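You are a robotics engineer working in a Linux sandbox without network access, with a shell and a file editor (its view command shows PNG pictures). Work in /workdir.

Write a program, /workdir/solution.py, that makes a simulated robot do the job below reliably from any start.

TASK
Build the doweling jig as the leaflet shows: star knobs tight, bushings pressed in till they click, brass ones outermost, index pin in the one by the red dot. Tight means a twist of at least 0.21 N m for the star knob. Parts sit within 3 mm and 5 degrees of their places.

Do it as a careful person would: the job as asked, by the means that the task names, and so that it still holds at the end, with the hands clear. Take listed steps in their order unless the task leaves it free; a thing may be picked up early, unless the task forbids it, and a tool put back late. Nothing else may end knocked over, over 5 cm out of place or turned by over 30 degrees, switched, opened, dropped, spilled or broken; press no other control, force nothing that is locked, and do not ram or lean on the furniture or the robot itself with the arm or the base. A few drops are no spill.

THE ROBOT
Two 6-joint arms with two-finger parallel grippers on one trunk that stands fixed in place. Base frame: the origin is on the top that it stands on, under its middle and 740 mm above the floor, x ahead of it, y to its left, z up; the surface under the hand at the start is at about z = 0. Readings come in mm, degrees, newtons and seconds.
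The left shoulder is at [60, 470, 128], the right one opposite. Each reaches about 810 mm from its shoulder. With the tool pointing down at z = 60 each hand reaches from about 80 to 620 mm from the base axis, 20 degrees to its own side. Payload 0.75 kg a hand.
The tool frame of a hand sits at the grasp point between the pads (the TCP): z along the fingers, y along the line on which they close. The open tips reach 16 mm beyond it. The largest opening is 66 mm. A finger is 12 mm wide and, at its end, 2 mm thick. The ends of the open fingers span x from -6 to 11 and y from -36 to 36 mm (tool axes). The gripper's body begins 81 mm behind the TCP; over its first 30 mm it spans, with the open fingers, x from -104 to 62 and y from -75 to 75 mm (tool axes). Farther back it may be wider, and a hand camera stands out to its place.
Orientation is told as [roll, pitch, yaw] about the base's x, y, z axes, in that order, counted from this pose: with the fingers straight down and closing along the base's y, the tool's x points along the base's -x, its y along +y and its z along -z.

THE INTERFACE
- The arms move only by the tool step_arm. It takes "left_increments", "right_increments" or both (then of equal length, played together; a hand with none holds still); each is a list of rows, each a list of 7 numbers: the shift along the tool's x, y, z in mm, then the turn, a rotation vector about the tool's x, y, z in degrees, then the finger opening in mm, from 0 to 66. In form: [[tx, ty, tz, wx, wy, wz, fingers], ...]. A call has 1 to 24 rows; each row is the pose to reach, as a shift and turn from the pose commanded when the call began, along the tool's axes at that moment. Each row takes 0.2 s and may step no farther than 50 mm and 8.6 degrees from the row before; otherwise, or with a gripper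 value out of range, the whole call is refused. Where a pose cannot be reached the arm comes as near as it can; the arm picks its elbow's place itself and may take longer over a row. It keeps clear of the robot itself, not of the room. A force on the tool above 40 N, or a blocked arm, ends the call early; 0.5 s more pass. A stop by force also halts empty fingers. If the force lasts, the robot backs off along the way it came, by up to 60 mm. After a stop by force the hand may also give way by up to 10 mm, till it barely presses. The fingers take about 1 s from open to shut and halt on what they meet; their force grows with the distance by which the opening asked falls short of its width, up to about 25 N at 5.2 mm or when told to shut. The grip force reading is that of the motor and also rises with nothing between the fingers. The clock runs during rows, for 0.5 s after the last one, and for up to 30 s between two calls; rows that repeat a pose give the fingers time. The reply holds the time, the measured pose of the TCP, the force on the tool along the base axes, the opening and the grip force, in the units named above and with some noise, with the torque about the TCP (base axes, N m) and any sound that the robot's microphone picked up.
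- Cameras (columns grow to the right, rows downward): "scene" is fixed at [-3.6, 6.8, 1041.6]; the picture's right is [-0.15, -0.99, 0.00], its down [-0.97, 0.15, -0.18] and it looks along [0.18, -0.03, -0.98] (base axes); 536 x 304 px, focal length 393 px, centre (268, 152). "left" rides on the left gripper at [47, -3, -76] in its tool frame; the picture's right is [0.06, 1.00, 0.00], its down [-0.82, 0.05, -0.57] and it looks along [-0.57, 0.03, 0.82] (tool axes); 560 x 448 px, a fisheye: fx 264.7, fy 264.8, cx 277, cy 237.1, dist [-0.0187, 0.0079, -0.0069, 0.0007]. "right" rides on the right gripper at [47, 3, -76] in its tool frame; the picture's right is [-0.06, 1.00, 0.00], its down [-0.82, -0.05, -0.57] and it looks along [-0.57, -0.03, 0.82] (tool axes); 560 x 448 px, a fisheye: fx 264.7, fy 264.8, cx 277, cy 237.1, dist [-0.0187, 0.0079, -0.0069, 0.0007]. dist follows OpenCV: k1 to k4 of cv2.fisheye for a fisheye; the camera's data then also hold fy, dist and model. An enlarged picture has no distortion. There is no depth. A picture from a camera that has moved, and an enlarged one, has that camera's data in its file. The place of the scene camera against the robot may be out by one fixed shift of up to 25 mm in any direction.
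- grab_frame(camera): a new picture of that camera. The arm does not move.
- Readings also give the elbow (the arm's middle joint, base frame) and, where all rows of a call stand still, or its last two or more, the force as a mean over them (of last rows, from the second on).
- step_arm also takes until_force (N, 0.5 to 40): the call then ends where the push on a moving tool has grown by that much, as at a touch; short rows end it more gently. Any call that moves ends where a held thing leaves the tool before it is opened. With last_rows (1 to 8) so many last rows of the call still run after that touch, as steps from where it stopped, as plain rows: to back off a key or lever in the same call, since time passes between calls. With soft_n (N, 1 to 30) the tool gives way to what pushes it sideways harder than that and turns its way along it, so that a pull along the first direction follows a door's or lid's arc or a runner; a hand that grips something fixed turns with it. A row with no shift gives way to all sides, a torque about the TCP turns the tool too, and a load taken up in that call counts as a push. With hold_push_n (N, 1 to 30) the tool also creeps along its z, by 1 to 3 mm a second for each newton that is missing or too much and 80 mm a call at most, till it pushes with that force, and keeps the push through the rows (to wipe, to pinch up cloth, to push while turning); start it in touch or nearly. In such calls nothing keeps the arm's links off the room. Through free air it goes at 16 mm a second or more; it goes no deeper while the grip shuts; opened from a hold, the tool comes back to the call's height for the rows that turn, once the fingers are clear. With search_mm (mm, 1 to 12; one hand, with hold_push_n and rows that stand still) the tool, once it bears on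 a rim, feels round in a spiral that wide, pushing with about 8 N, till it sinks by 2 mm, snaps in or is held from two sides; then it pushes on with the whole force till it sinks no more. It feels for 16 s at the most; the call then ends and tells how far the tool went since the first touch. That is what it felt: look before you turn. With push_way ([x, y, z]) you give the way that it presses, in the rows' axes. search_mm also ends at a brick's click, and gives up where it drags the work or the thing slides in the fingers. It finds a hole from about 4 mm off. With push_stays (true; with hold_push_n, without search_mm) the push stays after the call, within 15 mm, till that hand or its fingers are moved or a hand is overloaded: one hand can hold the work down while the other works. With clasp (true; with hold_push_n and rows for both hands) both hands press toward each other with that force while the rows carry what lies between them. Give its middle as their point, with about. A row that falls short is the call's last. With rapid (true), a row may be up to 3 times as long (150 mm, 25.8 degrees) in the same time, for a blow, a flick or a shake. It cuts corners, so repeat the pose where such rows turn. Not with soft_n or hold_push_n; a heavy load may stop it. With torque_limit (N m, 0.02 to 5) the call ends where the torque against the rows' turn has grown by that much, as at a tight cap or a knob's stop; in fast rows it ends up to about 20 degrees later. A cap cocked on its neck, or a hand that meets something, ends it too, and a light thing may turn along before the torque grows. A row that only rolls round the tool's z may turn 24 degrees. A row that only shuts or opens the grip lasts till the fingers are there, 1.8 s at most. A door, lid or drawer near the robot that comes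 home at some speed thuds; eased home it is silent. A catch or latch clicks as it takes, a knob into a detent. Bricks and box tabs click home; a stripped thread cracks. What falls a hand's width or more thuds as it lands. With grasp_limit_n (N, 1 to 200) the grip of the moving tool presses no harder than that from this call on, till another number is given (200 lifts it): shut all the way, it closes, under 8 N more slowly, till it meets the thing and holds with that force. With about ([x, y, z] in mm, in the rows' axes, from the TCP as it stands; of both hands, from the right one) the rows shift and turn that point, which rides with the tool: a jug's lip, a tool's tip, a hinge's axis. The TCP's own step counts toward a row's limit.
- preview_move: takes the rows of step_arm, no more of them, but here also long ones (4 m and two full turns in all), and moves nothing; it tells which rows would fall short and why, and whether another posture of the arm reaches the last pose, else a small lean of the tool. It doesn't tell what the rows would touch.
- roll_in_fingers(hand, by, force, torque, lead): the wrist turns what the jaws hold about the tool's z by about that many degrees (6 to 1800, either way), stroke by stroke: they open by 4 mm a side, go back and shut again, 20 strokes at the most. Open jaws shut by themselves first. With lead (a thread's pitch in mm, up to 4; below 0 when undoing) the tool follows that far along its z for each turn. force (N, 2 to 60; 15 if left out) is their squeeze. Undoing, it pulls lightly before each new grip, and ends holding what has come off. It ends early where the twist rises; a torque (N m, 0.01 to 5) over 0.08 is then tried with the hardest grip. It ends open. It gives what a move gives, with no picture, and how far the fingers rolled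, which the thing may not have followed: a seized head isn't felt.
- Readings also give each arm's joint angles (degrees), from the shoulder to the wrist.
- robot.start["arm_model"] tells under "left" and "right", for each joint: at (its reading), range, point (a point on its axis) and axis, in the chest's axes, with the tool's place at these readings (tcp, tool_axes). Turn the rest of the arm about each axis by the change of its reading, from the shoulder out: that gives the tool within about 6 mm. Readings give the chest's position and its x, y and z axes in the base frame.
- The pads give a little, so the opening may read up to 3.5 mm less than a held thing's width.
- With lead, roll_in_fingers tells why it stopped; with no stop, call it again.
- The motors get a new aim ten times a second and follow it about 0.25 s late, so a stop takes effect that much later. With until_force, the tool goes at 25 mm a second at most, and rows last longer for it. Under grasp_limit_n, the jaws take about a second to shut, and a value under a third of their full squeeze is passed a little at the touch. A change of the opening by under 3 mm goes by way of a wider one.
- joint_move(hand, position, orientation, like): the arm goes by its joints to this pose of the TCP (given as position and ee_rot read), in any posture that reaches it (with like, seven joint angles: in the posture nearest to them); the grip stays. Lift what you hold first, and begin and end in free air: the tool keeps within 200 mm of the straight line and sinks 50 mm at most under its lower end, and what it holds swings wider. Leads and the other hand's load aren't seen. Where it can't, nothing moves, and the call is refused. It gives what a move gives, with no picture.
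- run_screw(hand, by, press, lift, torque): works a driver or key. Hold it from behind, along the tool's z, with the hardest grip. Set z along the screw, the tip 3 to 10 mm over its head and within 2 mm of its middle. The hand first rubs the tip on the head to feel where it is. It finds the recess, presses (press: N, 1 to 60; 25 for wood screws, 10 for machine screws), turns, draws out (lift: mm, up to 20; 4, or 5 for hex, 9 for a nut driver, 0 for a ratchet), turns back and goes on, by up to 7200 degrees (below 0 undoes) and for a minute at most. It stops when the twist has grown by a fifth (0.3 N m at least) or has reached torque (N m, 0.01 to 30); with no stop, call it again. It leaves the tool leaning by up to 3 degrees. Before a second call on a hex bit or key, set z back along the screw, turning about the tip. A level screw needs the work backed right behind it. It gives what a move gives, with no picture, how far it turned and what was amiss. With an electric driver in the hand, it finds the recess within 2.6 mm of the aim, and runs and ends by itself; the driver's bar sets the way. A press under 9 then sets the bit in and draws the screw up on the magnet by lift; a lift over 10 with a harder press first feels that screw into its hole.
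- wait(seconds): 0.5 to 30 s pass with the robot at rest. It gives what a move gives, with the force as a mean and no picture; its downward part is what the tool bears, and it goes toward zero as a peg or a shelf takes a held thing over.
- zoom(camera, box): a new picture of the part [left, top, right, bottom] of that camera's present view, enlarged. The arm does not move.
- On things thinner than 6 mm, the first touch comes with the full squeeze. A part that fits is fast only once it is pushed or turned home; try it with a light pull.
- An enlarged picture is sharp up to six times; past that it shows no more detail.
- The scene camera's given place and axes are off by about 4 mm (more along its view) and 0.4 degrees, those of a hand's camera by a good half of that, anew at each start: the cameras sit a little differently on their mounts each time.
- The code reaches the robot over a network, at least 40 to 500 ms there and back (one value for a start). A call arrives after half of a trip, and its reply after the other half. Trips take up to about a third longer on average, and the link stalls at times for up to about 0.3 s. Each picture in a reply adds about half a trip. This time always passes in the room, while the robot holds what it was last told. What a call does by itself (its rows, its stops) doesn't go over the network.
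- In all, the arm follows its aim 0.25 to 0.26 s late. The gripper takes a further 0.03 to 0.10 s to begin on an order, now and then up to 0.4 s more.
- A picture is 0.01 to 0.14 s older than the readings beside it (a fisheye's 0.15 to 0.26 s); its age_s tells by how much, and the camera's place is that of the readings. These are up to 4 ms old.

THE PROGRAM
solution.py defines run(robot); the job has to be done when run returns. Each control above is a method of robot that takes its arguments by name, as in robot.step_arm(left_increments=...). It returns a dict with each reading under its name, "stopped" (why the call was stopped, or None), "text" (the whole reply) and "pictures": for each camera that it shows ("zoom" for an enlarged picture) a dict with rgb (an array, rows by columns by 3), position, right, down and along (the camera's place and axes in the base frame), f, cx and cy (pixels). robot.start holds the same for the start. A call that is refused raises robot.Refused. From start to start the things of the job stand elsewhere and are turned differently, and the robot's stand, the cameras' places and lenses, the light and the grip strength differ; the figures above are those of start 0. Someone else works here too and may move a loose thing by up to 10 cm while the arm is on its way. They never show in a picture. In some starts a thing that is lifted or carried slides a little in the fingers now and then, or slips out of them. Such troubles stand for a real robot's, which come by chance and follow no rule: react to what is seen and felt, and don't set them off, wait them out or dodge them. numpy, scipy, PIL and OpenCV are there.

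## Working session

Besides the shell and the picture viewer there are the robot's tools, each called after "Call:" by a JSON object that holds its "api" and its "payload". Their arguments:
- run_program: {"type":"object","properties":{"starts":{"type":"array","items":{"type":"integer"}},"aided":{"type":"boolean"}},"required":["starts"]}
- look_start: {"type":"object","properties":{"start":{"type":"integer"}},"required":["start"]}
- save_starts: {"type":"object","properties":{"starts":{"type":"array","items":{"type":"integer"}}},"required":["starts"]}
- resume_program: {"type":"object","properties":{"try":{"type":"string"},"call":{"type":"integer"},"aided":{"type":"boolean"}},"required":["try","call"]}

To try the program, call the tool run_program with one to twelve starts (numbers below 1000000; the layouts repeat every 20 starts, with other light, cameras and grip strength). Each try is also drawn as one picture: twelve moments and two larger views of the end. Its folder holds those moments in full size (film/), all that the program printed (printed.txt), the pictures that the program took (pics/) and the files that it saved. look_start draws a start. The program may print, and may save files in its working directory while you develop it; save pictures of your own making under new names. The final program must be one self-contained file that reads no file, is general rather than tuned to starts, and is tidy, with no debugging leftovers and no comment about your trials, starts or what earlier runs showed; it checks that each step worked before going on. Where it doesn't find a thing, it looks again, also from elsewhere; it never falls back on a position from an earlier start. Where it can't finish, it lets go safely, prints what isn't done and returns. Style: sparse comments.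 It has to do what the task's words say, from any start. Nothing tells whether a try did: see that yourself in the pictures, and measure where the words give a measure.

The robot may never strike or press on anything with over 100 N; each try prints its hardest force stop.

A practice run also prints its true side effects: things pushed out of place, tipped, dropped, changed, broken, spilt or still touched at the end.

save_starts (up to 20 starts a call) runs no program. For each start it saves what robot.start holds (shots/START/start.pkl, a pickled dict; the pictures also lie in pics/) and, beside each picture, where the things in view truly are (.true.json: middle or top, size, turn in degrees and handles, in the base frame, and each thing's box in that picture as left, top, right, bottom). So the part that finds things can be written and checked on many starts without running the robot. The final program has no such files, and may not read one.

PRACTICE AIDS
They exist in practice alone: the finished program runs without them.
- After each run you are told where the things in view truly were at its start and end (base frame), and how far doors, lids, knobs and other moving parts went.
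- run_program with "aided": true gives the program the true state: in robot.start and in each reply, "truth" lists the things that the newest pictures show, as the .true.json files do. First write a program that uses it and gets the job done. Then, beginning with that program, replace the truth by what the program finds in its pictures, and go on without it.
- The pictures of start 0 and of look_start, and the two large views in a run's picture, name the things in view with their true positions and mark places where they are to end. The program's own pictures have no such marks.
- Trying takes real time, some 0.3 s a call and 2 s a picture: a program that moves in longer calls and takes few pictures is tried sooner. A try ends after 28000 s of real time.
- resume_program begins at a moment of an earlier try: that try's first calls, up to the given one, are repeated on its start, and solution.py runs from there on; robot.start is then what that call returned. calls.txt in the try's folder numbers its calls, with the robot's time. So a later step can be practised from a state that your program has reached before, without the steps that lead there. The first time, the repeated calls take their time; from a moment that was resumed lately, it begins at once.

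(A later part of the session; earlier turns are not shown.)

View /workdir/view/a.png

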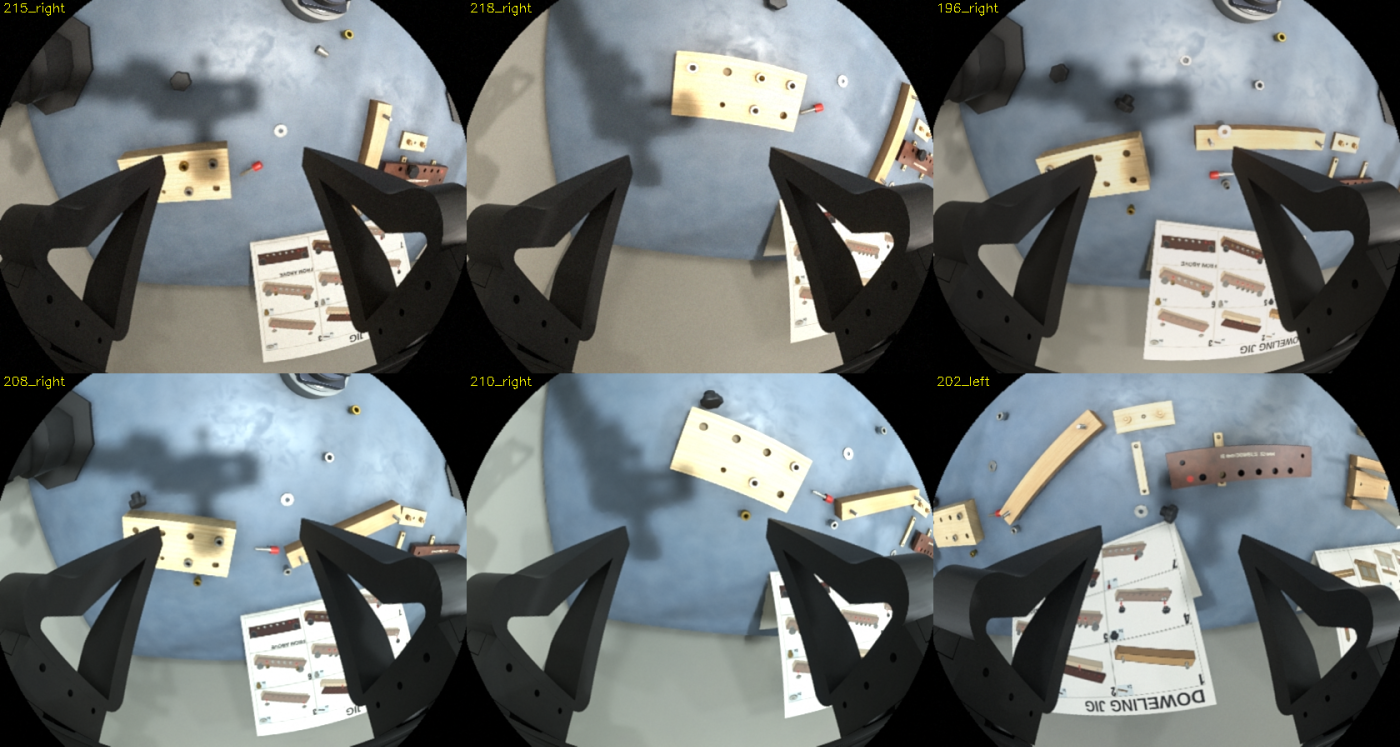

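```bash
cd /workdir && wc -l src/*.py && cat src/a_geom.py src/b_shapes.py src/c_view.py
```

```text
   99 src/a_geom.py
  233 src/b_shapes.py
  182 src/c_view.py
  134 src/d_belief.py
  251 src/e_arm.py
  101 src/f_cell.py
  101 src/g_search.py
  105 src/h_move.py
  195 src/i_find.py
  355 src/j_job.py
 1756 total
"""Builds the doweling jig: plate, washers, star knobs, bushings, index pin."""
from dataclasses import dataclass
from itertools import pairwise, product

import cv2
import numpy as np
from scipy import ndimage
from scipy.spatial.transform import Rotation

UP = np.array([0.0, 0.0, 1.0])
TOOL_DOWN = np.diag([-1.0, 1.0, -1.0])
DEG = np.pi / 180


# ---------------------------------------------------------------- poses

def pose(p=(0, 0, 0), R=None):
    T = np.eye(4)
    T[:3, 3] = p
    if R is not None:
        T[:3, :3] = R
    return T


def inv(T):
    return pose(-T[:3, :3].T @ T[:3, 3], T[:3, :3].T)


def apply(T, X):
    return np.asarray(X, float) @ T[:3, :3].T + T[:3, 3]


def turn(v):
    return cv2.Rodrigues(np.asarray(v, float))[0]


def turn_of(R):
    return Rotation.from_matrix(R).as_rotvec()


def yawed(deg):
    return turn([0, 0, deg * DEG])


def yaw_of(T):
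    return np.arctan2(T[1, 0], T[0, 0]) / DEG


def tilt_of(T):
    return np.arccos(np.clip(T[2, 2], -1, 1)) / DEG


def flat(x, y, z, yaw=0.0):
    return pose([x, y, z], yawed(yaw))


def raised(T, mm):
    return pose([0, 0, mm]) @ T


def nudge(d):
    return pose(d[:3], turn(d[3:]))


def gap(A, B):
    """The shift and turn that lead from A to B, in A's axes."""
    D = inv(A) @ B
    return np.r_[D[:3, 3], turn_of(D[:3, :3])]


def wrap(deg, period=360):
    return (deg + period / 2) % period - period / 2


def unit(v):
    v = np.asarray(v, float)
    return v / np.maximum(np.linalg.norm(v, axis=-1, keepdims=True), 1e-12)


def skew(v):
    return np.array([[0, -v[2], v[1]], [v[2], 0, -v[0]], [-v[1], v[0], 0.0]])


def align(a, b):
    """The least turn that takes direction a to direction b."""
    axis = np.cross(unit(a), unit(b))
    return turn(unit(axis) * np.arctan2(np.linalg.norm(axis), unit(a) @ unit(b)))


def apart(A, B):
    return np.linalg.norm((A - B)[:2, 3])


def lack(value, least):
    return np.maximum(least - np.asarray(value), 0)


def ball(p, r):
    return np.asarray(p) + r * np.vstack([np.eye(3), -np.eye(3)])


# ---------------------------------------------------------------- shapes

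class Shape:
    """Edges to look for and solids that hide them or stand in the way, in a part's own frame."""

    def __init__(self):
        self.lines, self.loops, self.barrels = [], [], []
        self.boxes, self.drums = [], []

    def solid(self, lo, hi, at=np.eye(4)):
        self.boxes.append((np.array(lo, float), np.array(hi, float), inv(at)))
        return self

    def box(self, lx, ly, z0, z1):
        corners = [(-lx / 2, -ly / 2), (lx / 2, -ly / 2), (lx / 2, ly / 2), (-lx / 2, ly / 2)]
        for a, b in zip(corners, corners[1:] + corners[:1]):
            self.lines += [((*a, z1), (*b, z1)), ((*a, z0), (*b, z0)), ((*a, z0), (*a, z1))]
        return self.solid((*corners[0], z0), (*corners[2], z1))

    def drum(self, x, y, r, z0, z1):
        self.drums.append((np.array([x, y], float), r, z0, z1))
        return self

    def rim(self, x, y, z, r, lobes=0.0, smooth=False):
        """A level ring; a smooth one shows only where it is the outline."""
        self.loops.append((np.array([x, y, z], float), r, lobes, smooth))
        return self

    def lathe(self, x, y, profile, smooth=()):
        """A turned part, given as (radius, height) from its foot up."""
        for r, z in profile:
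            self.rim(x, y, z, r, smooth=z in smooth)
        for (r0, z0), (r1, z1) in zip(profile, profile[1:]):
            if z1 > z0:
                self.drum(x, y, min(r0, r1), z0, z1)
            if r0 == r1:
                self.barrels.append((np.array([x, y], float), r0, z0, z1))
        return self

    def edges(self, eye, step):
        """Points and tangents about `step` mm apart, as seen from `eye`."""
        lines = list(self.lines)
        for c, r, z0, z1 in self.barrels:
            d = eye[:2] - c
            if np.linalg.norm(d) > r > step / 5:
                half = np.arccos(r / np.linalg.norm(d))
                for a in np.arctan2(d[1], d[0]) + np.array([-half, half]):
                    p = c + r * np.array([np.cos(a), np.sin(a)])
                    lines.append(((*p, z0), (*p, z1)))
        X, T = [np.zeros((0, 3))], [np.zeros((0, 3))]
        for a, b in lines:
            a, b = np.array(a, float), np.array(b, float)
            n = max(1, int(np.linalg.norm(b - a) / step))
            X.append(a + (np.arange(n)[:, None] + 0.5) / n * (b - a))
            T.append(np.tile(unit(b - a), (n, 1)))
        for c, r, lobes, smooth in self.loops:
            a = np.linspace(0, 2 * np.pi, max(int(14 * min(r / step, 1)), int(2 * np.pi * r / step)), endpoint=False)
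            a = a[:len(a) * (len(a) > 5)]
            if smooth:
                a = a[np.c_[np.cos(a), np.sin(a)] @ (eye - c)[:2] < r]
            out, along = np.c_[np.cos(a), np.sin(a), 0 * a], np.c_[-np.sin(a), np.cos(a), 0 * a]
            radius = (r + lobes * np.cos(6 * a))[:, None]
            X.append(c + radius * out)
            T.append(unit(radius * along - (6 * lobes * np.sin(6 * a))[:, None] * out))
        return np.vstack(X), np.vstack(T)

    def cloud(self):
        """Points that mark out the shape."""
        rims = [c + r * yawed(a)[0] for c, r, _, _ in self.loops for a in range(0, 360, 60 if r > 7 else 120)]
        feet = [(*c, z0) for c, _, z0, _ in self.drums]
        edges = [p for a, b in self.lines for p in np.linspace(a, b, int(np.linalg.norm(np.subtract(a, b)) / 22) + 1)]
        return np.array(rims + feet + edges)

    def hides(self, eye, X, slack=0.15):
        """Which of the points X lie behind this shape's solids."""
        d = X - eye + 1e-9
        hidden = np.zeros(len(X), bool)
        for lo, hi, T in self.boxes:
            t0, t1 = ((side - apply(T, eye)) / (d @ T[:3, :3].T) for side in (lo + slack, hi - slack))
            enter, leave = np.minimum(t0, t1).max(1), np.maximum(t0, t1).min(1)
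            hidden |= (enter < leave) & (enter < 1) & (leave > 0)
        for c, r, z0, z1 in self.drums:
            o = eye[:2] - c
            a, b = (d[:, :2] ** 2).sum(1), d[:, :2] @ o
            root = np.sqrt(np.maximum(b * b - a * (o @ o - (r - slack) ** 2), 0))
            t0, t1 = (z0 + slack - eye[2]) / d[:, 2], (z1 - slack - eye[2]) / d[:, 2]
            enter = np.maximum((-b - root) / a, np.minimum(t0, t1))
            leave = np.minimum((-b + root) / a, np.maximum(t0, t1))
            hidden |= (enter < leave) & (enter < 1) & (leave > 0)
        return hidden

    def distance(self, X):
        """How far the points X lie outside the solids."""
        beyond = [np.maximum(lo - apply(T, X), apply(T, X) - hi) for lo, hi, T in self.boxes]
        beyond += [np.stack([np.linalg.norm(X[..., :2] - c, axis=-1) - r,
                             np.maximum(z0 - X[..., 2], X[..., 2] - z1)], -1) for c, r, z0, z1 in self.drums]
        return np.min([np.linalg.norm(np.maximum(b, 0), axis=-1) + np.minimum(b.max(-1), 0) for b in beyond], 0)


# A part's frame sits in the middle of its top face (the fence's: of its wood).
FENCE_H, STUD_H, STUD_X = 30.0, 22.5, 108.0
PLATE_H, STUD_Y, SEAT_Y, DOT_X = 12.0, 11.0, -16.5, -100.0
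STEEL_X, BRASS_X = (-16.0, 16.0, -48.0, 48.0), (80.0, -80.0)
HEAD_H, PIN_HEAD_H, PITCH = 9.0, 18.0, 1.25
PEGS_X, PEG_TOP = (-25.0, 25.0), 26.0
POCKETS = list(product((-75.0, -25.0, 25.0, 75.0), (-26.0, 26.0)))
TIP_Z, TIP_X, OPEN = 16.0, (9.1, -0.9), 66.0


@dataclass(eq=False)
class Kind:
    """A sort of part. It looks the same every `period` degrees (0: round), is gripped `depth` below its top,
    has to be drawn `draw` out of its store and meets its seat `entry` above its final place."""
    name: str
    shape: Shape
    height: float
    period: float = 0.0
    width: float = 0.0
    depth: float = 0.0
    draw: float = 8.0
    entry: float = 0.0
    offset: float = 3.5
    sunk: float = 0.0

    @property
    def opening(self):
        return min(1.3 * self.width + 6, OPEN)

    @property
    def big(self):
        return self.period >= 180

    def clearance(self, grip):
        """How far above its seat the part has to stay for the fingertips to keep off what lies below."""
        tips = apply(inv(grip), [(x, 0, TIP_Z) for x in TIP_X])
        return lack(tips[:, 2].min() + self.height - self.sunk, 1.5)

    def grip(self, lean):
        """The part's pose between fingers that lean by so many degrees against its axis."""
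        pad = min(self.depth / 2, 4)
        return pose([self.offset, 0, TIP_Z - pad], turn([0, lean * DEG, 0]) @ TOOL_DOWN) @ pose([0, 0, self.depth - pad])


def fence_shape():
    shape = Shape().box(259.8, 35.8, 1 - FENCE_H, 0)
    for x in (-STUD_X, STUD_X):
        shape.lathe(x, 0, [(3.95, 0), (3.95, STUD_H - 1), (3.05, STUD_H)])
    return shape


def plate_shape():
    shape = Shape().box(260, 58, -PLATE_H, 0).rim(DOT_X, SEAT_Y, 0, 5)
    for x in (-STUD_X, STUD_X):
        shape.rim(x, STUD_Y, 0, 4.3)
    for x in STEEL_X + BRASS_X:
        shape.rim(x, SEAT_Y, 0, 6.1)
    return shape


def knob_shape():
    shape = Shape().rim(0, 0, 0, 14.22, 1.08).rim(0, 0, -1.5, 15.92, 1.17, True).rim(0, 0, -11.4, 15.92, 1.17)
    return shape.drum(0, 0, 14.7, -11.4, -1.5).drum(0, 0, 13.2, -11.4, 0).drum(0, 0, 9, -24, -11.4)


def bushing_shape():
    profile = [(5.3, -21), (6, -20), (6, -HEAD_H), (8.5, -HEAD_H), (8.5, -0.8), (7.7, 0)]
    return Shape().lathe(0, 0, profile).rim(0, 0, 0, 5.0)


def pin_shape():
    profile = [(2.9, -47), (3.95, -46.2), (3.95, -PIN_HEAD_H), (7.5, 1 - PIN_HEAD_H), (7.5, -2.1), (6, 0)]
    return Shape().lathe(0, 0, profile, smooth=[-2.1])


def washer_shape():
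    return Shape().lathe(0, 0, [(12.1, -3.7), (12.1, -0.4), (11.7, 0)], smooth=[-0.4]).rim(0, 0, 0, 4.4)


FENCE = Kind("fence", fence_shape(), FENCE_H, 180, width=36, depth=20)
PLATE = Kind("plate", plate_shape(), PLATE_H, 360, width=58, depth=10, draw=25, entry=STUD_H)
WASHER = Kind("washer", washer_shape(), 4, width=24, depth=5, entry=STUD_H - PLATE_H)
KNOB = Kind("star knob", knob_shape(), 24, 60, width=30, depth=16, entry=STUD_H - PLATE_H - 4, offset=0)
BUSHING = Kind("bushing", bushing_shape(), 21, width=17, depth=7, draw=17, entry=PLATE_H, sunk=PLATE_H)
PIN = Kind("index pin", pin_shape(), 47, width=15, depth=13, draw=36, entry=29)
BLOCK = Kind("bushing block", Shape().box(200, 100, -35.5, 0), 36, 180)
STAND = Kind("washer stand", Shape().box(90, 40, -10, 0), 10, 180)

# The leaflet leans back from its frame, which sits in the middle of its front edge.
SLOPE = pose(R=turn([0, 22 * DEG, 0]))
LEAFLET = Shape().solid((0, -210, 0), (60, 210, 286), SLOPE).solid((110, -210, 0), (193, 210, 120))
POLE = Shape().drum(0, 0, 48, 0, 55).drum(-4, 0, 36, 0, 115).solid((-90, -20, 110), (10, 20, 420))
ARM_BASE = Shape().drum(0, 0, 108, 0, 22).drum(0, 0, 68, 0, 150).solid((-200, -60, 0), (0, 60, 60))


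def finger_lines(opening, side):
    """The outline of a fingertip as its own hand's camera sees it: flank, end, inner edge."""
    y = side * opening / 2
    front, back = np.array([TIP_X[0], y, TIP_Z]), np.array([TIP_X[1], y, TIP_Z])
    heel = front + [0, side * 1.9, 0]
    flank, inner = np.array([0.197, side * 0.444, -1]), np.array([-0.349, side * 0.097, -1])
    return [(heel + 22 * flank, heel + 1.5 * flank), (front - [0.7, 0, 0], back + [0.7, 0, 0]),
            (back + 1.5 * inner, back + 35 * inner)]


def finger_shape(opening):
    shape = Shape()
    shape.lines = finger_lines(opening, -1) + finger_lines(opening, 1)
    return shape


def behind_fingers(eye, X, opening):
    """Which points, in the tool's frame, the fingers cover."""
    rays = unit(X - eye)
    hidden = np.zeros(len(X), bool)
    for side in (-1, 1):
        inside = np.array([3, side * (opening / 2 + 3), 0]) - eye
        normals = [unit(np.cross(a - eye, b - eye)) for a, b in finger_lines(opening, side)]
        flank, end, inner = (rays @ normal * np.sign(inside @ normal) > -0.006 for normal in normals)
        hidden |= (flank | (rays @ [-0.82, 0, -0.57] > 0.02)) & end & inner
    return hidden


def hand_cloud(opening):
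    """Points on the fingers and on the gripper's body, in the tool's frame."""
    fingers = [(x, side * y, TIP_Z - s) for s in (0, 6, 13, 22, 34, 50, 70) for side in (-1, 1)
               for x in np.linspace(TIP_X[1] - 0.35 * min(s, 50), TIP_X[0] + 0.2 * s, 3)
               for y in (opening / 2, opening / 2 + 2 + 0.45 * min(s, 60))]
    body = [(x, y, z) for x in np.linspace(-104, 62, 8) for y in np.linspace(-75, 75, 7) for z in (-81, -125)
            if x in (-104, 62) or abs(y) == 75]
    wrist = [(x, y, z) for x in (-45, 45) for y in (-45, 45) for z in (-170, -220)]
    return np.array(fingers + body + wrist + [(60, 0, -70)])


# ---------------------------------------------------------------- pictures

class View:
    """One picture with its lens."""

    def __init__(self, picture):
        self.rgb = np.ascontiguousarray(picture["rgb"], dtype=np.uint8)
        self.h, self.w = self.rgb.shape[:2]
        U, _, Vt = np.linalg.svd(np.column_stack([picture[k] for k in ("right", "down", "along")]))
        self.stated = pose(picture["position"], U @ Vt)
        self.f = np.array([picture["f"], picture.get("fy", picture["f"])], float)
        self.c = np.array([picture["cx"], picture["cy"]], float) - 0.5
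        self.dist = picture["dist"] if picture.get("model") == "fisheye" else None
        self.tones = np.sqrt(self.rgb.astype(np.float32) + 8)
        self._maps = None
        self.arm, self.q, self.opening, self.white = None, None, 0.0, np.ones(3)

    def bend(self, angle):
        a2, k = angle * angle, self.dist
        return 1 + a2 * (k[0] + a2 * (k[1] + a2 * (k[2] + a2 * k[3])))

    def project(self, X):
        if self.dist is None:
            return X[..., :2] / np.maximum(X[..., 2:], 1e-3) * self.f + self.c
        r = np.maximum(np.hypot(X[..., 0], X[..., 1]), 1e-9)
        angle = np.minimum(np.arctan2(r, X[..., 2]), 1.5)
        return X[..., :2] * (angle * self.bend(angle) / r)[..., None] * self.f + self.c

    def rays(self, uv):
        m = (np.asarray(uv, float) - self.c) / self.f
        if self.dist is None:
            return unit(np.concatenate([m, np.ones_like(m[..., :1])], -1))
        r = np.maximum(np.linalg.norm(m, axis=-1), 1e-9)
        angle = r
        for _ in range(6):
            angle = r / self.bend(angle)
        return np.concatenate([m * (np.sin(angle) / r)[..., None], np.cos(angle)[..., None]], -1)

    def shows(self, uv, margin=4):
        inside = (uv > margin).all(-1) & (uv < [self.w - 1 - margin, self.h - 1 - margin]).all(-1)
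        if self.dist is not None:
            inside &= np.linalg.norm(uv - self.c, axis=-1) < 1.02 * self.f[0]
        return inside

    def sample(self, image, uv):
        uv = uv.astype(np.float32)
        return cv2.remap(image, uv[..., 0], uv[..., 1], cv2.INTER_LINEAR, borderMode=cv2.BORDER_REPLICATE)

    def colours(self):
        """Brightness, yellowness and redness, with the camera's cast taken out."""
        rgb = cv2.GaussianBlur(self.rgb.astype(np.float32), (0, 0), 0.8)
        burnt = np.clip((rgb.min(2, keepdims=True) - 215) / 35, 0, 1)
        r, g, b = np.moveaxis(rgb / self.white ** (1 - burnt), 2, 0).astype(np.float32)
        yellow = (g - b) / (g + b + 20)
        return (r + g + b) / 3, yellow, (r - g) / (r + g + 20) - np.maximum(yellow, 0)

    def edge_maps(self):
        """How surely each pixel lies on a sharp edge, for eight directions of its normal."""
        if self._maps is None:
            fine, soft = (cv2.GaussianBlur(self.tones, (0, 0), s) for s in (0.9, 3.5))
            gx, gy = (cv2.Sobel(fine - 0.7 * soft, cv2.CV_32F, *d, scale=1 / 8) for d in ((1, 0), (0, 1)))
            xx, xy, yy = (gx * gx).sum(2), (gx * gy).sum(2), (gy * gy).sum(2)
            size = np.sqrt(xx + yy)
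            normal = np.arctan2(2 * xy, xx - yy)
            strength = size * size / (size * size + (2.5 * np.median(size) + 0.03) ** 2)
            strength *= size > 0.75 * cv2.dilate(size, np.ones((3, 3), np.uint8))
            self._maps = np.stack([strength * np.maximum(np.cos(normal - k * np.pi / 4), 0) ** 2
                                   for k in range(8)]).astype(np.float32)
        return self._maps

    def nearest_edges(self, uv, normal, reach):
        """Offset, contrast and polarity of the best edge within `reach` pixels along each normal."""
        s = np.arange(-reach - 2, reach + 2.01, 0.5)
        along = normal[:, ::-1] * [-1, 1]
        grid = uv[:, None] + s[None, :, None] * normal[:, None]
        profile = sum(self.sample(self.tones, grid + k * along[:, None]) for k in (-1.2, 0, 1.2)) / 3
        slope = 2 * ndimage.gaussian_filter1d(profile, 1.4, axis=1, order=1, mode="nearest")
        size = np.linalg.norm(slope, axis=2)
        peak = (size[:, 1:-1] >= size[:, :-2]) & (size[:, 1:-1] > size[:, 2:]) & (abs(s[1:-1]) <= reach)
        merit = peak * size[:, 1:-1] / (size[:, 1:-1] + 0.5) * np.exp(-0.5 * (s[1:-1] / reach) ** 2)
        i, k = np.arange(len(uv)), merit.argmax(1) + 1
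        a, b, c = size[i, k - 1], size[i, k], size[i, k + 1]
        offset = s[k] + 0.25 * np.clip((a - c) / np.minimum(a - 2 * b + c, -1e-9), -2, 2)
        return offset, b * (merit.max(1) > 0), np.sign(slope[i, k].sum(1))


class Outline:
    """A shape's visible edges in one view, for a guess of its pose in the camera's frame."""

    def __init__(self, view, shape, T, hidden, spacing=7.0):
        eye = inv(T)[:3, 3]
        X, along = shape.edges(eye, max(spacing * np.linalg.norm(eye) / view.f[0], 0.4))
        inside = apply(T, X)
        keep = (inside[:, 2] > 10) & view.shows(view.project(inside)) & ~shape.hides(eye, X) & ~hidden(inside)
        keep &= np.linalg.norm(np.cross(unit(X - eye), along), axis=1) > 0.15
        self.X, inside = X[keep], inside[keep]
        self.uv = view.project(inside)
        t = unit(view.project(apply(T, self.X + 0.05 * along[keep])) - self.uv)
        self.normal = t[:, ::-1] * [1, -1]
        steps = np.diag([1e-2] * 3 + [1e-4] * 3)
        self.flow = np.stack([(view.project(apply(T @ nudge(d), self.X)) - self.uv) / d.sum() for d in steps], -1)
        self.J = np.einsum("ni,nij->nj", self.normal, self.flow)
        # The few points on a bar's ends count as much as the many on its sides.
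        across = unit(self.J[:, :2])
        share = ((across @ np.linalg.inv(across.T @ across + 5 * np.eye(2))) * across).sum(1) + 1e-9
        self.share = share / max(share.sum(), 1e-9)


def likely_poses(view, outline, T, cov, count):
    """Tries the outline at all places that `cov` allows and gives the best few."""
    pick = np.searchsorted(np.cumsum(outline.share), (np.arange(110) + 0.5) / 110)
    uv, normal, flow = outline.uv[pick], outline.normal[pick], outline.flow[pick]
    root = np.linalg.cholesky(cov + 1e-12 * np.eye(6))
    _, sizes, modes = np.linalg.svd((flow @ root).reshape(-1, 6) / np.sqrt(len(uv)), full_matrices=False)
    cell, nodes = 1.0, np.zeros((1, 0))
    while np.prod(np.maximum(5 * sizes / cell, 1)) > 40000:
        cell *= 1.08
    for size in np.maximum(sizes, 1e-6):
        steps = np.arange(-int(3.4 * size / cell), 3.4 * size / cell) * cell / size
        nodes = np.c_[np.repeat(nodes, len(steps), 0), np.tile(steps, len(nodes))]
        nodes = nodes[(nodes ** 2).sum(1) < 12]
    moves = nodes @ modes @ root.T
    blot = np.ones((2 * int(cell * 0.65) + 1,) * 2, np.uint8)
    maps = np.stack([cv2.dilate(m, blot) for m in view.edge_maps()])
    maps -= maps.mean(0) * 0.8
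    maps[:, [0, -1]] = maps[:, :, [0, -1]] = 0.1
    way = np.rint(np.arctan2(normal[:, 1], normal[:, 0]) / (np.pi / 8)).astype(int) % 8
    u = np.clip(np.rint(uv[:, 0] + moves @ flow[:, 0].T), 0, view.w - 1).astype(np.int32)
    v = np.clip(np.rint(uv[:, 1] + moves @ flow[:, 1].T), 0, view.h - 1).astype(np.int32)
    score = maps[way, v, u].mean(1) - 0.004 * (nodes ** 2).sum(1)
    poses, least = [], score.max() - 0.12
    while len(poses) < count and score.max() > least:
        poses.append(T @ nudge(moves[score.argmax()]))
        score[np.linalg.norm((nodes - nodes[score.argmax()]) * sizes, axis=1) < 1.5 * cell + 0.8] = -9
    return poses, max(2.5, 1.6 * cell)


class Fit:
    """A shape pulled onto the picture's edges, held back by what was known of its pose."""

    def __init__(self, view, shape, T, prior, cov, hidden, reach, expected):
        self.T, self.quality, self.count, self.surprise, self.merit = T, 0.0, 0, 0.0, 0.0
        hold = np.zeros((7, 7))
        hold[:6, :6] = np.linalg.inv(cov + 1e-12 * np.eye(6))
        hold[6, 6] = 1 / 0.25 ** 2
        for reach in [r for r in reach * 0.65 ** np.arange(8) if r > 2] + [2.0, 2.0]:
            outline = Outline(view, shape, self.T, hidden)
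            if len(outline.uv) < 12:
                return
            offset, contrast, polarity = view.nearest_edges(outline.uv, outline.normal, reach)
            # The seventh unknown is how far glare moves all edges toward their dark side.
            J = np.c_[outline.J, polarity]
            trust = np.clip((contrast - 0.05) / 0.3, 0, 1) * min(1, 60 / len(J)) / 0.4 ** 2
            back, d = np.r_[gap(self.T, prior), 0], np.zeros(7)
            for k in range(8):
                weight = trust / (1 + ((offset - J @ d) / max(0.6 * reach * 0.75 ** k, 0.7)) ** 2) ** 2
                H, b = J.T @ (weight[:, None] * J), J.T @ (weight * offset)
                d = np.linalg.solve(H + hold, b + hold @ back)
            self.T = self.T @ nudge(d[:6])
        b, glare = b - H[:, :6] @ d[:6], H[6, 6] + hold[6, 6]
        self.H = H[:6, :6] - np.outer(H[:6, 6], H[6, :6]) / glare
        self.b = b[:6] - H[:6, 6] * b[6] / glare
        self.X, self.count = outline.X, len(J)
        self.met = (abs(offset - J @ d) < 0.9) * np.clip((contrast - 0.05) / 0.15, 0, 1)
        self.quality = self.met @ outline.share
        back = gap(self.T, prior)
        self.surprise = back @ hold[:6, :6] @ back
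        self.merit = self.quality * min(1, self.count / expected) ** 0.5 - 0.003 * self.surprise

    def bears_out(self, least):
        return self.quality >= least and self.surprise < 30


def best_fit(view, shape, T, cov, hidden, spread=None):
    outline = Outline(view, shape, T, hidden)
    if len(outline.uv) < 12:
        return None
    poses, reach = likely_poses(view, outline, T, cov if spread is None else spread, 5)
    fits = [Fit(view, shape, start, T, cov, hidden, reach, len(outline.uv)) for start in poses]
    return max(fits, key=lambda fit: fit.merit)
```

```bash
cd /workdir && cat src/d_belief.py src/e_arm.py
```

```text
# ---------------------------------------------------------------- what is known

SLOTS = 25


def doubt(mm, deg):
    return np.diag(np.r_[np.broadcast_to(mm, 3), np.broadcast_to(deg, 3) * DEG] ** 2)


def adjoint(T):
    A = np.zeros((6, 6))
    A[:3, :3] = A[3:, 3:] = T[:3, :3]
    A[:3, 3:] = skew(T[:3, 3]) @ T[:3, :3]
    return A


class Frame:
    """A pose, with how it depends on the unknowns."""

    def __init__(self, T, J=None):
        self.T, self.J = T, np.zeros((6, 6 * SLOTS)) if J is None else J

    def __matmul__(self, other):
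        other = other if isinstance(other, Frame) else Frame(other)
        return Frame(self.T @ other.T, adjoint(inv(other.T)) @ self.J + other.J)

    def inverse(self):
        return Frame(inv(self.T), -adjoint(self.T) @ self.J)


class Belief:
    """One Kalman filter over the arms' errors and the parts' poses."""

    def __init__(self):
        self.value, self.rows = {}, {}
        self.P = np.zeros((6 * SLOTS, 6 * SLOTS))

    def pick(self, key):
        return np.eye(6, 6 * SLOTS, self.rows[key].start)

    def frame(self, key):
        return Frame(self.value[key], self.pick(key))

    def set(self, key, frame, noise):
        frame = frame if isinstance(frame, Frame) else Frame(frame)
        rows = self.rows.setdefault(key, slice(6 * len(self.rows), 6 * len(self.rows) + 6))
        cross = frame.J @ self.P
        self.P[rows], self.P[:, rows] = cross, cross.T
        self.P[rows, rows] = cross @ frame.J.T + noise
        self.value[key] = frame.T

    def loosen(self, key, noise):
        self.P[self.rows[key], self.rows[key]] += noise

    def fade(self, key, kept, noise):
        value = nudge(kept * gap(np.eye(4), self.value[key]))
        self.set(key, Frame(value, kept * self.pick(key)), (1 - kept * kept) * noise)

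    def cov(self, frame):
        return frame.J @ self.P @ frame.J.T

    def observe(self, predict, T, H, b, noise):
        """Takes in a measured pose T with information H and gradient b."""
        before, dx = dict(self.value), np.zeros(len(self.P))
        for _ in range(3):
            frame = predict()
            gain = self.P @ frame.J.T @ np.linalg.inv(np.eye(6) + H @ (self.cov(frame) + noise))
            dx = gain @ (b + H @ (gap(frame.T, T) + frame.J @ dx))
            for key, value in before.items():
                d = dx[self.rows[key]]
                self.value[key] = value + d if value.ndim == 1 else value @ nudge(d)
        self.P -= gain @ H @ frame.J @ self.P
        self.P = (self.P + self.P.T) / 2


class Part:
    """A thing whose pose is kept against what carries it: the table, a hand or another part."""

    def __init__(self, belief, kind, name):
        self.belief, self.kind, self.shape, self.name = belief, kind, kind.shape, name
        self.parent, self.known, self.last = None, False, None

    def frame(self):
        own = self.belief.frame(self)
        return self.parent.frame() @ own if self.parent else own

    @property
    def T(self):
        return self.frame().T

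    @property
    def local(self):
        return self.belief.value[self]

    @property
    def root(self):
        """The part that has to move for this one to move."""
        return self.parent.root if isinstance(self.parent, Part) else self

    @property
    def placed(self):
        return self.known and self.root.known

    def cloud(self):
        return apply(self.T, self.shape.cloud())

    def put(self, parent, T, noise):
        self.parent, self.known = parent, True
        self.belief.set(self, T, noise)

    def hand_to(self, parent, noise):
        self.put(parent, parent.frame().inverse() @ self.frame() if parent else self.frame(), noise)

    def turn(self, deg):
        """Names another of its like sides the front."""
        self.put(self.parent, self.belief.frame(self) @ flat(0, 0, 0, deg), 0)

    def lose(self):
        if self.known:
            self.last = self.T
            self.hand_to(None, doubt(1, 1))
        self.known = False

    def loosen(self, mm, deg):
        self.belief.loosen(self, doubt(mm, deg))

    def rests(self):
        """Takes in that the part stands upright on the table."""
        T = self.T
        level = pose([*T[:2, 3], self.kind.height], align(T[:3, 2], UP) @ T[:3, :3])
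        H = np.diag([0, 0, 1 / 0.2 ** 2, 1 / (0.1 * DEG) ** 2, 1 / (0.1 * DEG) ** 2, 0])
        self.belief.observe(self.frame, level, H, np.zeros(6), 0)


# ---------------------------------------------------------------- arms

JOINTS = [0, 1, 3, 4, 5, 6]
UPPER_ARM, FOREARM, HAND = 305.9, 300.0, 199.8
JOINT_STIFFNESS = np.array([8.0, 8.0, 8.0, 3.0, 3.0, 3.0]) / DEG
SCATTER = np.diag(np.array([0.18, 0.45, 0.4, 0.15, 0.27, 0.25]) * DEG) ** 2


class Trouble(Exception):
    """A step that did not go as it should."""


def facing(p, heading):
    return pose(p, yawed(heading) @ TOOL_DOWN)


def lean_and_heading(T):
    lean = align(-UP, T[:3, 2])
    return turn_of(lean), yaw_of(lean.T @ T[:3, :3] @ TOOL_DOWN)


class Arm:
    """One arm: where its tool truly is, and moves that allow for the joints' friction."""

    def __init__(self, cell, side):
        self.cell, self.belief, self.side = cell, cell.belief, side
        start = cell.robot.start
        model = start["arm_model"][side]
        chest = pose(start["chest position"], np.array(start["chest axes"]).T)
        self.zero = np.array(model["at"])[JOINTS] * DEG
        self.range = np.array(model["range"])[JOINTS] * DEG
        self.points = apply(chest, np.array(model["point"])[JOINTS])
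        self.axes = unit(np.array(model["axis"])[JOINTS] @ chest[:3, :3].T)
        U, _, Vt = np.linalg.svd(np.array(model["tool_axes"]).T)
        self.tip = chest @ pose(model["tcp"], U @ Vt)
        self.shoulder = self.points[1]
        self.fisheye = View(start["pictures"][side])
        self.mount = inv(self.stated(start)) @ self.fisheye.stated
        knuckles = np.vstack([self.fisheye.rgb[280:330, u:u + 40].reshape(-1, 3) for u in (20, 500)]).mean(0) + 1
        self.white = knuckles / knuckles.mean()
        self.belief.set((side, "base"), pose(self.shoulder), doubt([8, 6, 3], [0.4, 0.4, 0.01]))
        self.belief.set((side, "joints"), np.zeros(6), np.diag(np.array([1, 0.5, 0.5, 2.7, 2.7, 2.7]) * DEG) ** 2)
        self.belief.set((side, "mount"), self.mount, doubt([2, 2, 3], 0.3))
        self.belief.set((side, "flex"), np.eye(4), doubt(0.4, 0.08))
        self.q, self.asked, self.held, self.parked = self.zero, OPEN, None, False
        self.read(start)
        self.forget_command()

    def chain(self, q):
        """The tool's pose for these joint angles, and its Jacobian in the tool's axes."""
        T, points, axes = np.eye(4), [], []
        for p, a, angle in zip(self.points, self.axes, q - self.zero):
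            points.append(apply(T, p))
            axes.append(T[:3, :3] @ a)
            R = turn(a * angle)
            T = T @ pose(p - R @ p, R)
        T, axes = T @ self.tip, np.array(axes)
        return T, np.hstack([np.cross(axes, T[:3, 3] - points) @ T[:3, :3], axes @ T[:3, :3]]).T

    def solve(self, T, q):
        for _ in range(25):
            now, J = self.chain(q)
            step = np.linalg.solve(J, gap(now, T))
            q = q + step * min(1, 0.3 / max(abs(step).max(), 1e-9))
            if abs(step).max() < 1e-4:
                return q
        raise Trouble(f"the {self.side} arm cannot reach {T[:3, 3].round()}")

    def stated(self, reply):
        R = Rotation.from_euler("xyz", reply[self.side + "_ee_rot"], degrees=True).as_matrix()
        return pose(reply[self.side + "_position"], R @ TOOL_DOWN)

    def read(self, reply):
        stated = self.stated(reply)
        self.opening = reply[self.side + "_gripper_width"]
        self.force = np.array(reply[self.side + "_contact_force"])
        self.twist = abs(reply[self.side + "_moment"] @ stated[:3, 2])
        way = gap(self.chain(self.q)[0], stated)
        kept = np.exp(-np.linalg.norm(way[:3]) / 250 - np.linalg.norm(way[3:]) / (80 * DEG))
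        self.belief.fade((self.side, "flex"), kept, doubt(0.4, 0.08))
        self.belief.set((self.side, "noise"), np.eye(4), doubt(0.12, 0.05))
        self.q = self.solve(stated, np.array(reply[self.side + "_joint angles"])[JOINTS] * DEG)

    def frame(self, q=None):
        belief, side = self.belief, self.side
        T, J = self.chain((self.q if q is None else q) + belief.value[side, "joints"])
        links = Frame(pose(-self.shoulder) @ T, J @ belief.pick((side, "joints")))
        return belief.frame((side, "base")) @ links @ belief.frame((side, "flex")) @ belief.frame((side, "noise"))

    @property
    def T(self):
        return self.frame().T

    def camera(self, q=None):
        return self.frame(q) @ self.belief.frame((self.side, "mount"))

    def joints_for(self, T, near):
        value, side = self.belief.value, self.side
        links = pose(self.shoulder) @ inv(value[side, "base"]) @ T @ inv(value[side, "flex"])
        return self.solve(links, near + value[side, "joints"]) - value[side, "joints"]

    def dead_band(self, q):
        """The middle and half the width of the range in which each joint's command leaves it stuck."""
        reach = np.linalg.norm((self.chain(q)[0][:3, 3] - self.shoulder)[:2])
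        load = reach / 500 * bool(self.held and self.held.kind.big)
        low = -np.array([0.12, np.clip(reach / 232 - 0.12, 0.75, 2.3) + 0.4 * load, 0.92, 0.1, 0.14 + 0.15 * load, 0.17])
        high = np.array([0.12, -0.17 - 0.27 * load, -0.04, 0.1, 0.14 + 0.1 * load, 0.17])
        return (high + low) / 2 * DEG, (high - low) / 2 * DEG

    def forget_command(self):
        self.command = self.q + self.dead_band(self.q)[0]
        self.vague = np.diag(np.array([0.2, 0.4, 0.4, 0.2, 0.4, 1.0]) * DEG) ** 2

    def send(self, rows, command, options):
        """Rows count from the robot's last command, which is known only by how the joints followed."""
        reply = self.cell.call("step_arm", **{self.side + "_increments": np.array(rows).tolist()}, **options)
        (A, before), (B, after) = self.chain(self.command), self.chain(command)
        carry = np.linalg.solve(after, adjoint(inv(B) @ A) @ before)
        self.command, self.vague = command, carry @ self.vague @ carry.T + (0.01 * DEG) ** 2 * np.eye(6)
        if reply["stopped"] or "out of reach" in reply["text"]:
            self.forget_command()
        return reply

    def bearing(self, p):
        return np.arctan2(p[1] - self.shoulder[1], p[0] - self.shoulder[0]) / DEG

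    def roll(self, T):
        return wrap(lean_and_heading(T)[1] - self.bearing(T[:3, 3]))

    def posture(self, T):
        """The elbow's place, the wrist's distance from the shoulder, and the wrist's bend and roll."""
        wrist = apply(T, [0, 0, -HAND]) - self.shoulder
        far = np.linalg.norm(wrist)
        rise = np.arcsin(wrist[2] / far) + np.arccos(min((UPPER_ARM ** 2 + far ** 2 - FOREARM ** 2) / (2 * UPPER_ARM * far), 1))
        elbow = UPPER_ARM * (np.cos(rise) * unit(wrist * [1, 1, 0]) + np.sin(rise) * UP)
        x, y, z = unit(wrist - elbow) @ T[:3, :3]
        return elbow + self.shoulder, far, np.arccos(z) / DEG, np.arctan2(y, -x) / DEG

    def slack(self, T):
        """How far the pose keeps from the limits of the arm, and the elbow from the wall."""
        elbow, far, bend, _ = self.posture(T)
        return min(596 - far, far - 150, 3 * (120 - bend), 3 * (bend - 15), elbow[1] - self.cell.wall - 62)

    def eased(self, T):
        """T, leant toward or away from the shoulder as far as these limits ask."""
        axis = np.cross(unit((T[:3, 3] - self.shoulder) * [1, 1, 0]), UP)
        leant = (pose(T[:3, 3], turn(axis * deg * DEG) @ T[:3, :3]) for deg in sorted(range(-45, 46), key=abs))
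        return next((other for other in leant if self.slack(other) >= 0), T)

    def line(self, A, B, step=15.0):
        """Poses from A to B that turn the way the wrist can."""
        a, b = (np.r_[T[:3, 3], lean_and_heading(T)[0] / DEG, self.bearing(T[:3, 3]) + self.roll(T)] for T in (A, B))
        n = int(max(np.linalg.norm((b - a)[:3]), 3 * np.linalg.norm((b - a)[3:])) / step) + 2
        return [pose(x[:3], turn(x[3:6] * DEG) @ yawed(x[6]) @ TOOL_DOWN) for x in np.linspace(a, b, n)]

    def play(self, joints, opening=None, then=None, push=0.0, touching=False, rest=1, **options):
        """One call through these joint angles, after which the fingers may go to `then`.
        `push` (N) bears down without bending the wrist away."""
        self.asked = self.asked if opening is None else opening
        joints, origin, rows, way = np.array([self.q, *joints]), inv(self.chain(self.command)[0]), [], np.zeros(6)
        for k, q in enumerate(joints[1:], 1):
            change = q - joints[k - 1]
            change = np.where(abs(change) > 0.04 * DEG, change, joints[-1] - joints[k - 1])
            way = np.where(abs(change) > 0.06 * DEG, np.sign(change), way)
            (T, J), (middle, half) = self.chain(q), self.dead_band(q)
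            bear = J[:3].T @ -T[2, :3] * push / 1000 / JOINT_STIFFNESS
            lag = middle + half * np.where(way, way, np.sign(bear) * (abs(bear) > 0.05 * DEG))
            step = gap(np.eye(4), origin @ self.chain(q + lag + bear)[0])
            rows.append([*step[:3], *step[3:] / DEG, self.asked])
        self.asked = self.asked if then is None else then
        reply = self.send(rows + [[*rows[-1][:6], self.asked]] * rest, q + lag + bear, options)
        moved = (way != 0) & (np.ptp(joints, axis=0) > 0.4 * DEG)
        if moved.any() and not (touching or push or reply["stopped"]):
            gain = self.vague[:, moved] @ np.linalg.inv((self.vague + SCATTER)[moved][:, moved])
            self.command = self.command + gain @ (self.q + lag - self.command)[moved]
            self.vague = self.vague - gain @ self.vague[moved]
        return reply

    def follow(self, path, pace=36.0, **options):
        """Along a path at `pace` mm a row at the most, easing in and out."""
        steps = np.array([gap(A, B) for A, B in zip(path, path[1:])])
        rows = np.maximum(np.linalg.norm(steps[:, :3], axis=1) / pace, np.linalg.norm(steps[:, 3:], axis=1) / (7 * DEG))
        marks = np.r_[0, np.cumsum(rows + 1e-9)]
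        calls = int(marks[-1] / 19.5) + 1
        for begin in np.arange(calls) * marks[-1] / calls:
            n = int(np.ceil(marks[-1] / calls + min(2, 2 * marks[-1])))
            speed = np.minimum(1, np.minimum(np.arange(1, n + 1), np.arange(n, 0, -1)) / 3)
            joints = [self.q]
            for x in np.interp(begin + np.cumsum(speed) / speed.sum() * marks[-1] / calls, marks, range(len(path))):
                i = min(int(x), len(steps) - 1)
                joints.append(self.joints_for(path[i] @ nudge(steps[i] * (x - i)), joints[-1]))
            reply = self.play(joints[1:], **options)
            if reply["stopped"]:
                raise Trouble(f"the {self.side} arm {reply['stopped']}")

    def go(self, T, pace=36.0, **options):
        self.follow(self.line(self.T, T), pace, **options)

    def rise(self, mm, pace=12.0, **options):
        self.go(self.eased(raised(self.T, mm)), pace, **options)

    def short_of(self, T, mm):
        """The pose from which the shoulder alone lowers the tool onto T."""
        axis = np.cross(UP, unit((T[:3, 3] - self.shoulder) * [1, 1, 0]))
        R = turn(-axis * mm / np.linalg.norm((T[:3, 3] - self.shoulder)[:2]))
        return pose(self.shoulder - R @ self.shoulder, R) @ T

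    def to_go(self, T, tip):
        """The turns of shoulder and wrist that bring a point of the tool to where it lies at T."""
        joints = [1, 3, 4, 5]
        J = (adjoint(pose(-np.asarray(tip, float))) @ self.chain(self.q)[1])[[0, 1, 2, 5]][:, joints]
        change = np.zeros(6)
        change[joints] = np.linalg.solve(J, gap(self.T @ pose(tip), T @ pose(tip))[[0, 1, 2, 5]])
        return change

    def aim(self, T, tip, mm=0.35, deg=3.0, tries=5):
        """Sets the wrist so that the shoulder alone leads to T. The joints stick, so small turns take a run-up."""
        for attempt in range(tries + 1):
            change = self.to_go(T, tip) * [0, 0, 0, 1, 1, 1]
            change *= abs(change) > np.r_[np.full(5, mm / (HAND + tip[2])), deg * DEG]
            if not change.any() or attempt == tries:
                return not change.any()
            back = np.sign(change) * np.maximum(0.7 * DEG - abs(change), 0)
            self.play([self.q - back] * 2 * bool(back.any()) + [self.q + (change - back) / 2, self.q + change])

    def dip(self, T, tip, **options):
        change = self.to_go(T, tip) * [0, 1, 0, 0, 0, 0]
        n = int(abs(change[1]) / (0.25 * DEG)) + 1
        return self.play([self.q + change * k / n for k in range(1, n + 1)][-20:], **options)

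    def wiggle(self, T, tip, mm, push):
        """Feels round T in a spiral, bearing down."""
        spiral = [pose(mm * min(k / 14, 1) * yawed(k * 45)[0]) @ T for k in range(1, 22)]
        self.play([self.q + self.to_go(step, tip) * [0, 0, 0, 1, 1, 1] for step in spiral + [T]], push=push)

    def spin(self, deg, rate=24.0, lead=0.0, then=None, **options):
        """Rolls the last joint alone, clockwise as seen from above."""
        rows = [[0, 0, lead * share, 0, 0, deg * share, self.asked]
                for share in np.linspace(0, 1, int(np.ceil(abs(deg) / rate)) + 1)[1:]]
        self.asked = self.asked if then is None else then
        command = self.command + np.eye(6)[5] * deg * DEG * self.chain(self.q)[1][5, 5]
        command = self.solve(self.chain(command)[0] @ pose([0, 0, lead]), command)
        return self.send(rows + rows[-1:] + [[*rows[-1][:6], self.asked]] * 2 * (then is not None), command, options)

    def fingers(self, opening):
        self.play([self.q], then=opening, rest=2)

    def grips(self, kind):
        return -3.5 < self.opening - kind.width < 4.5
```

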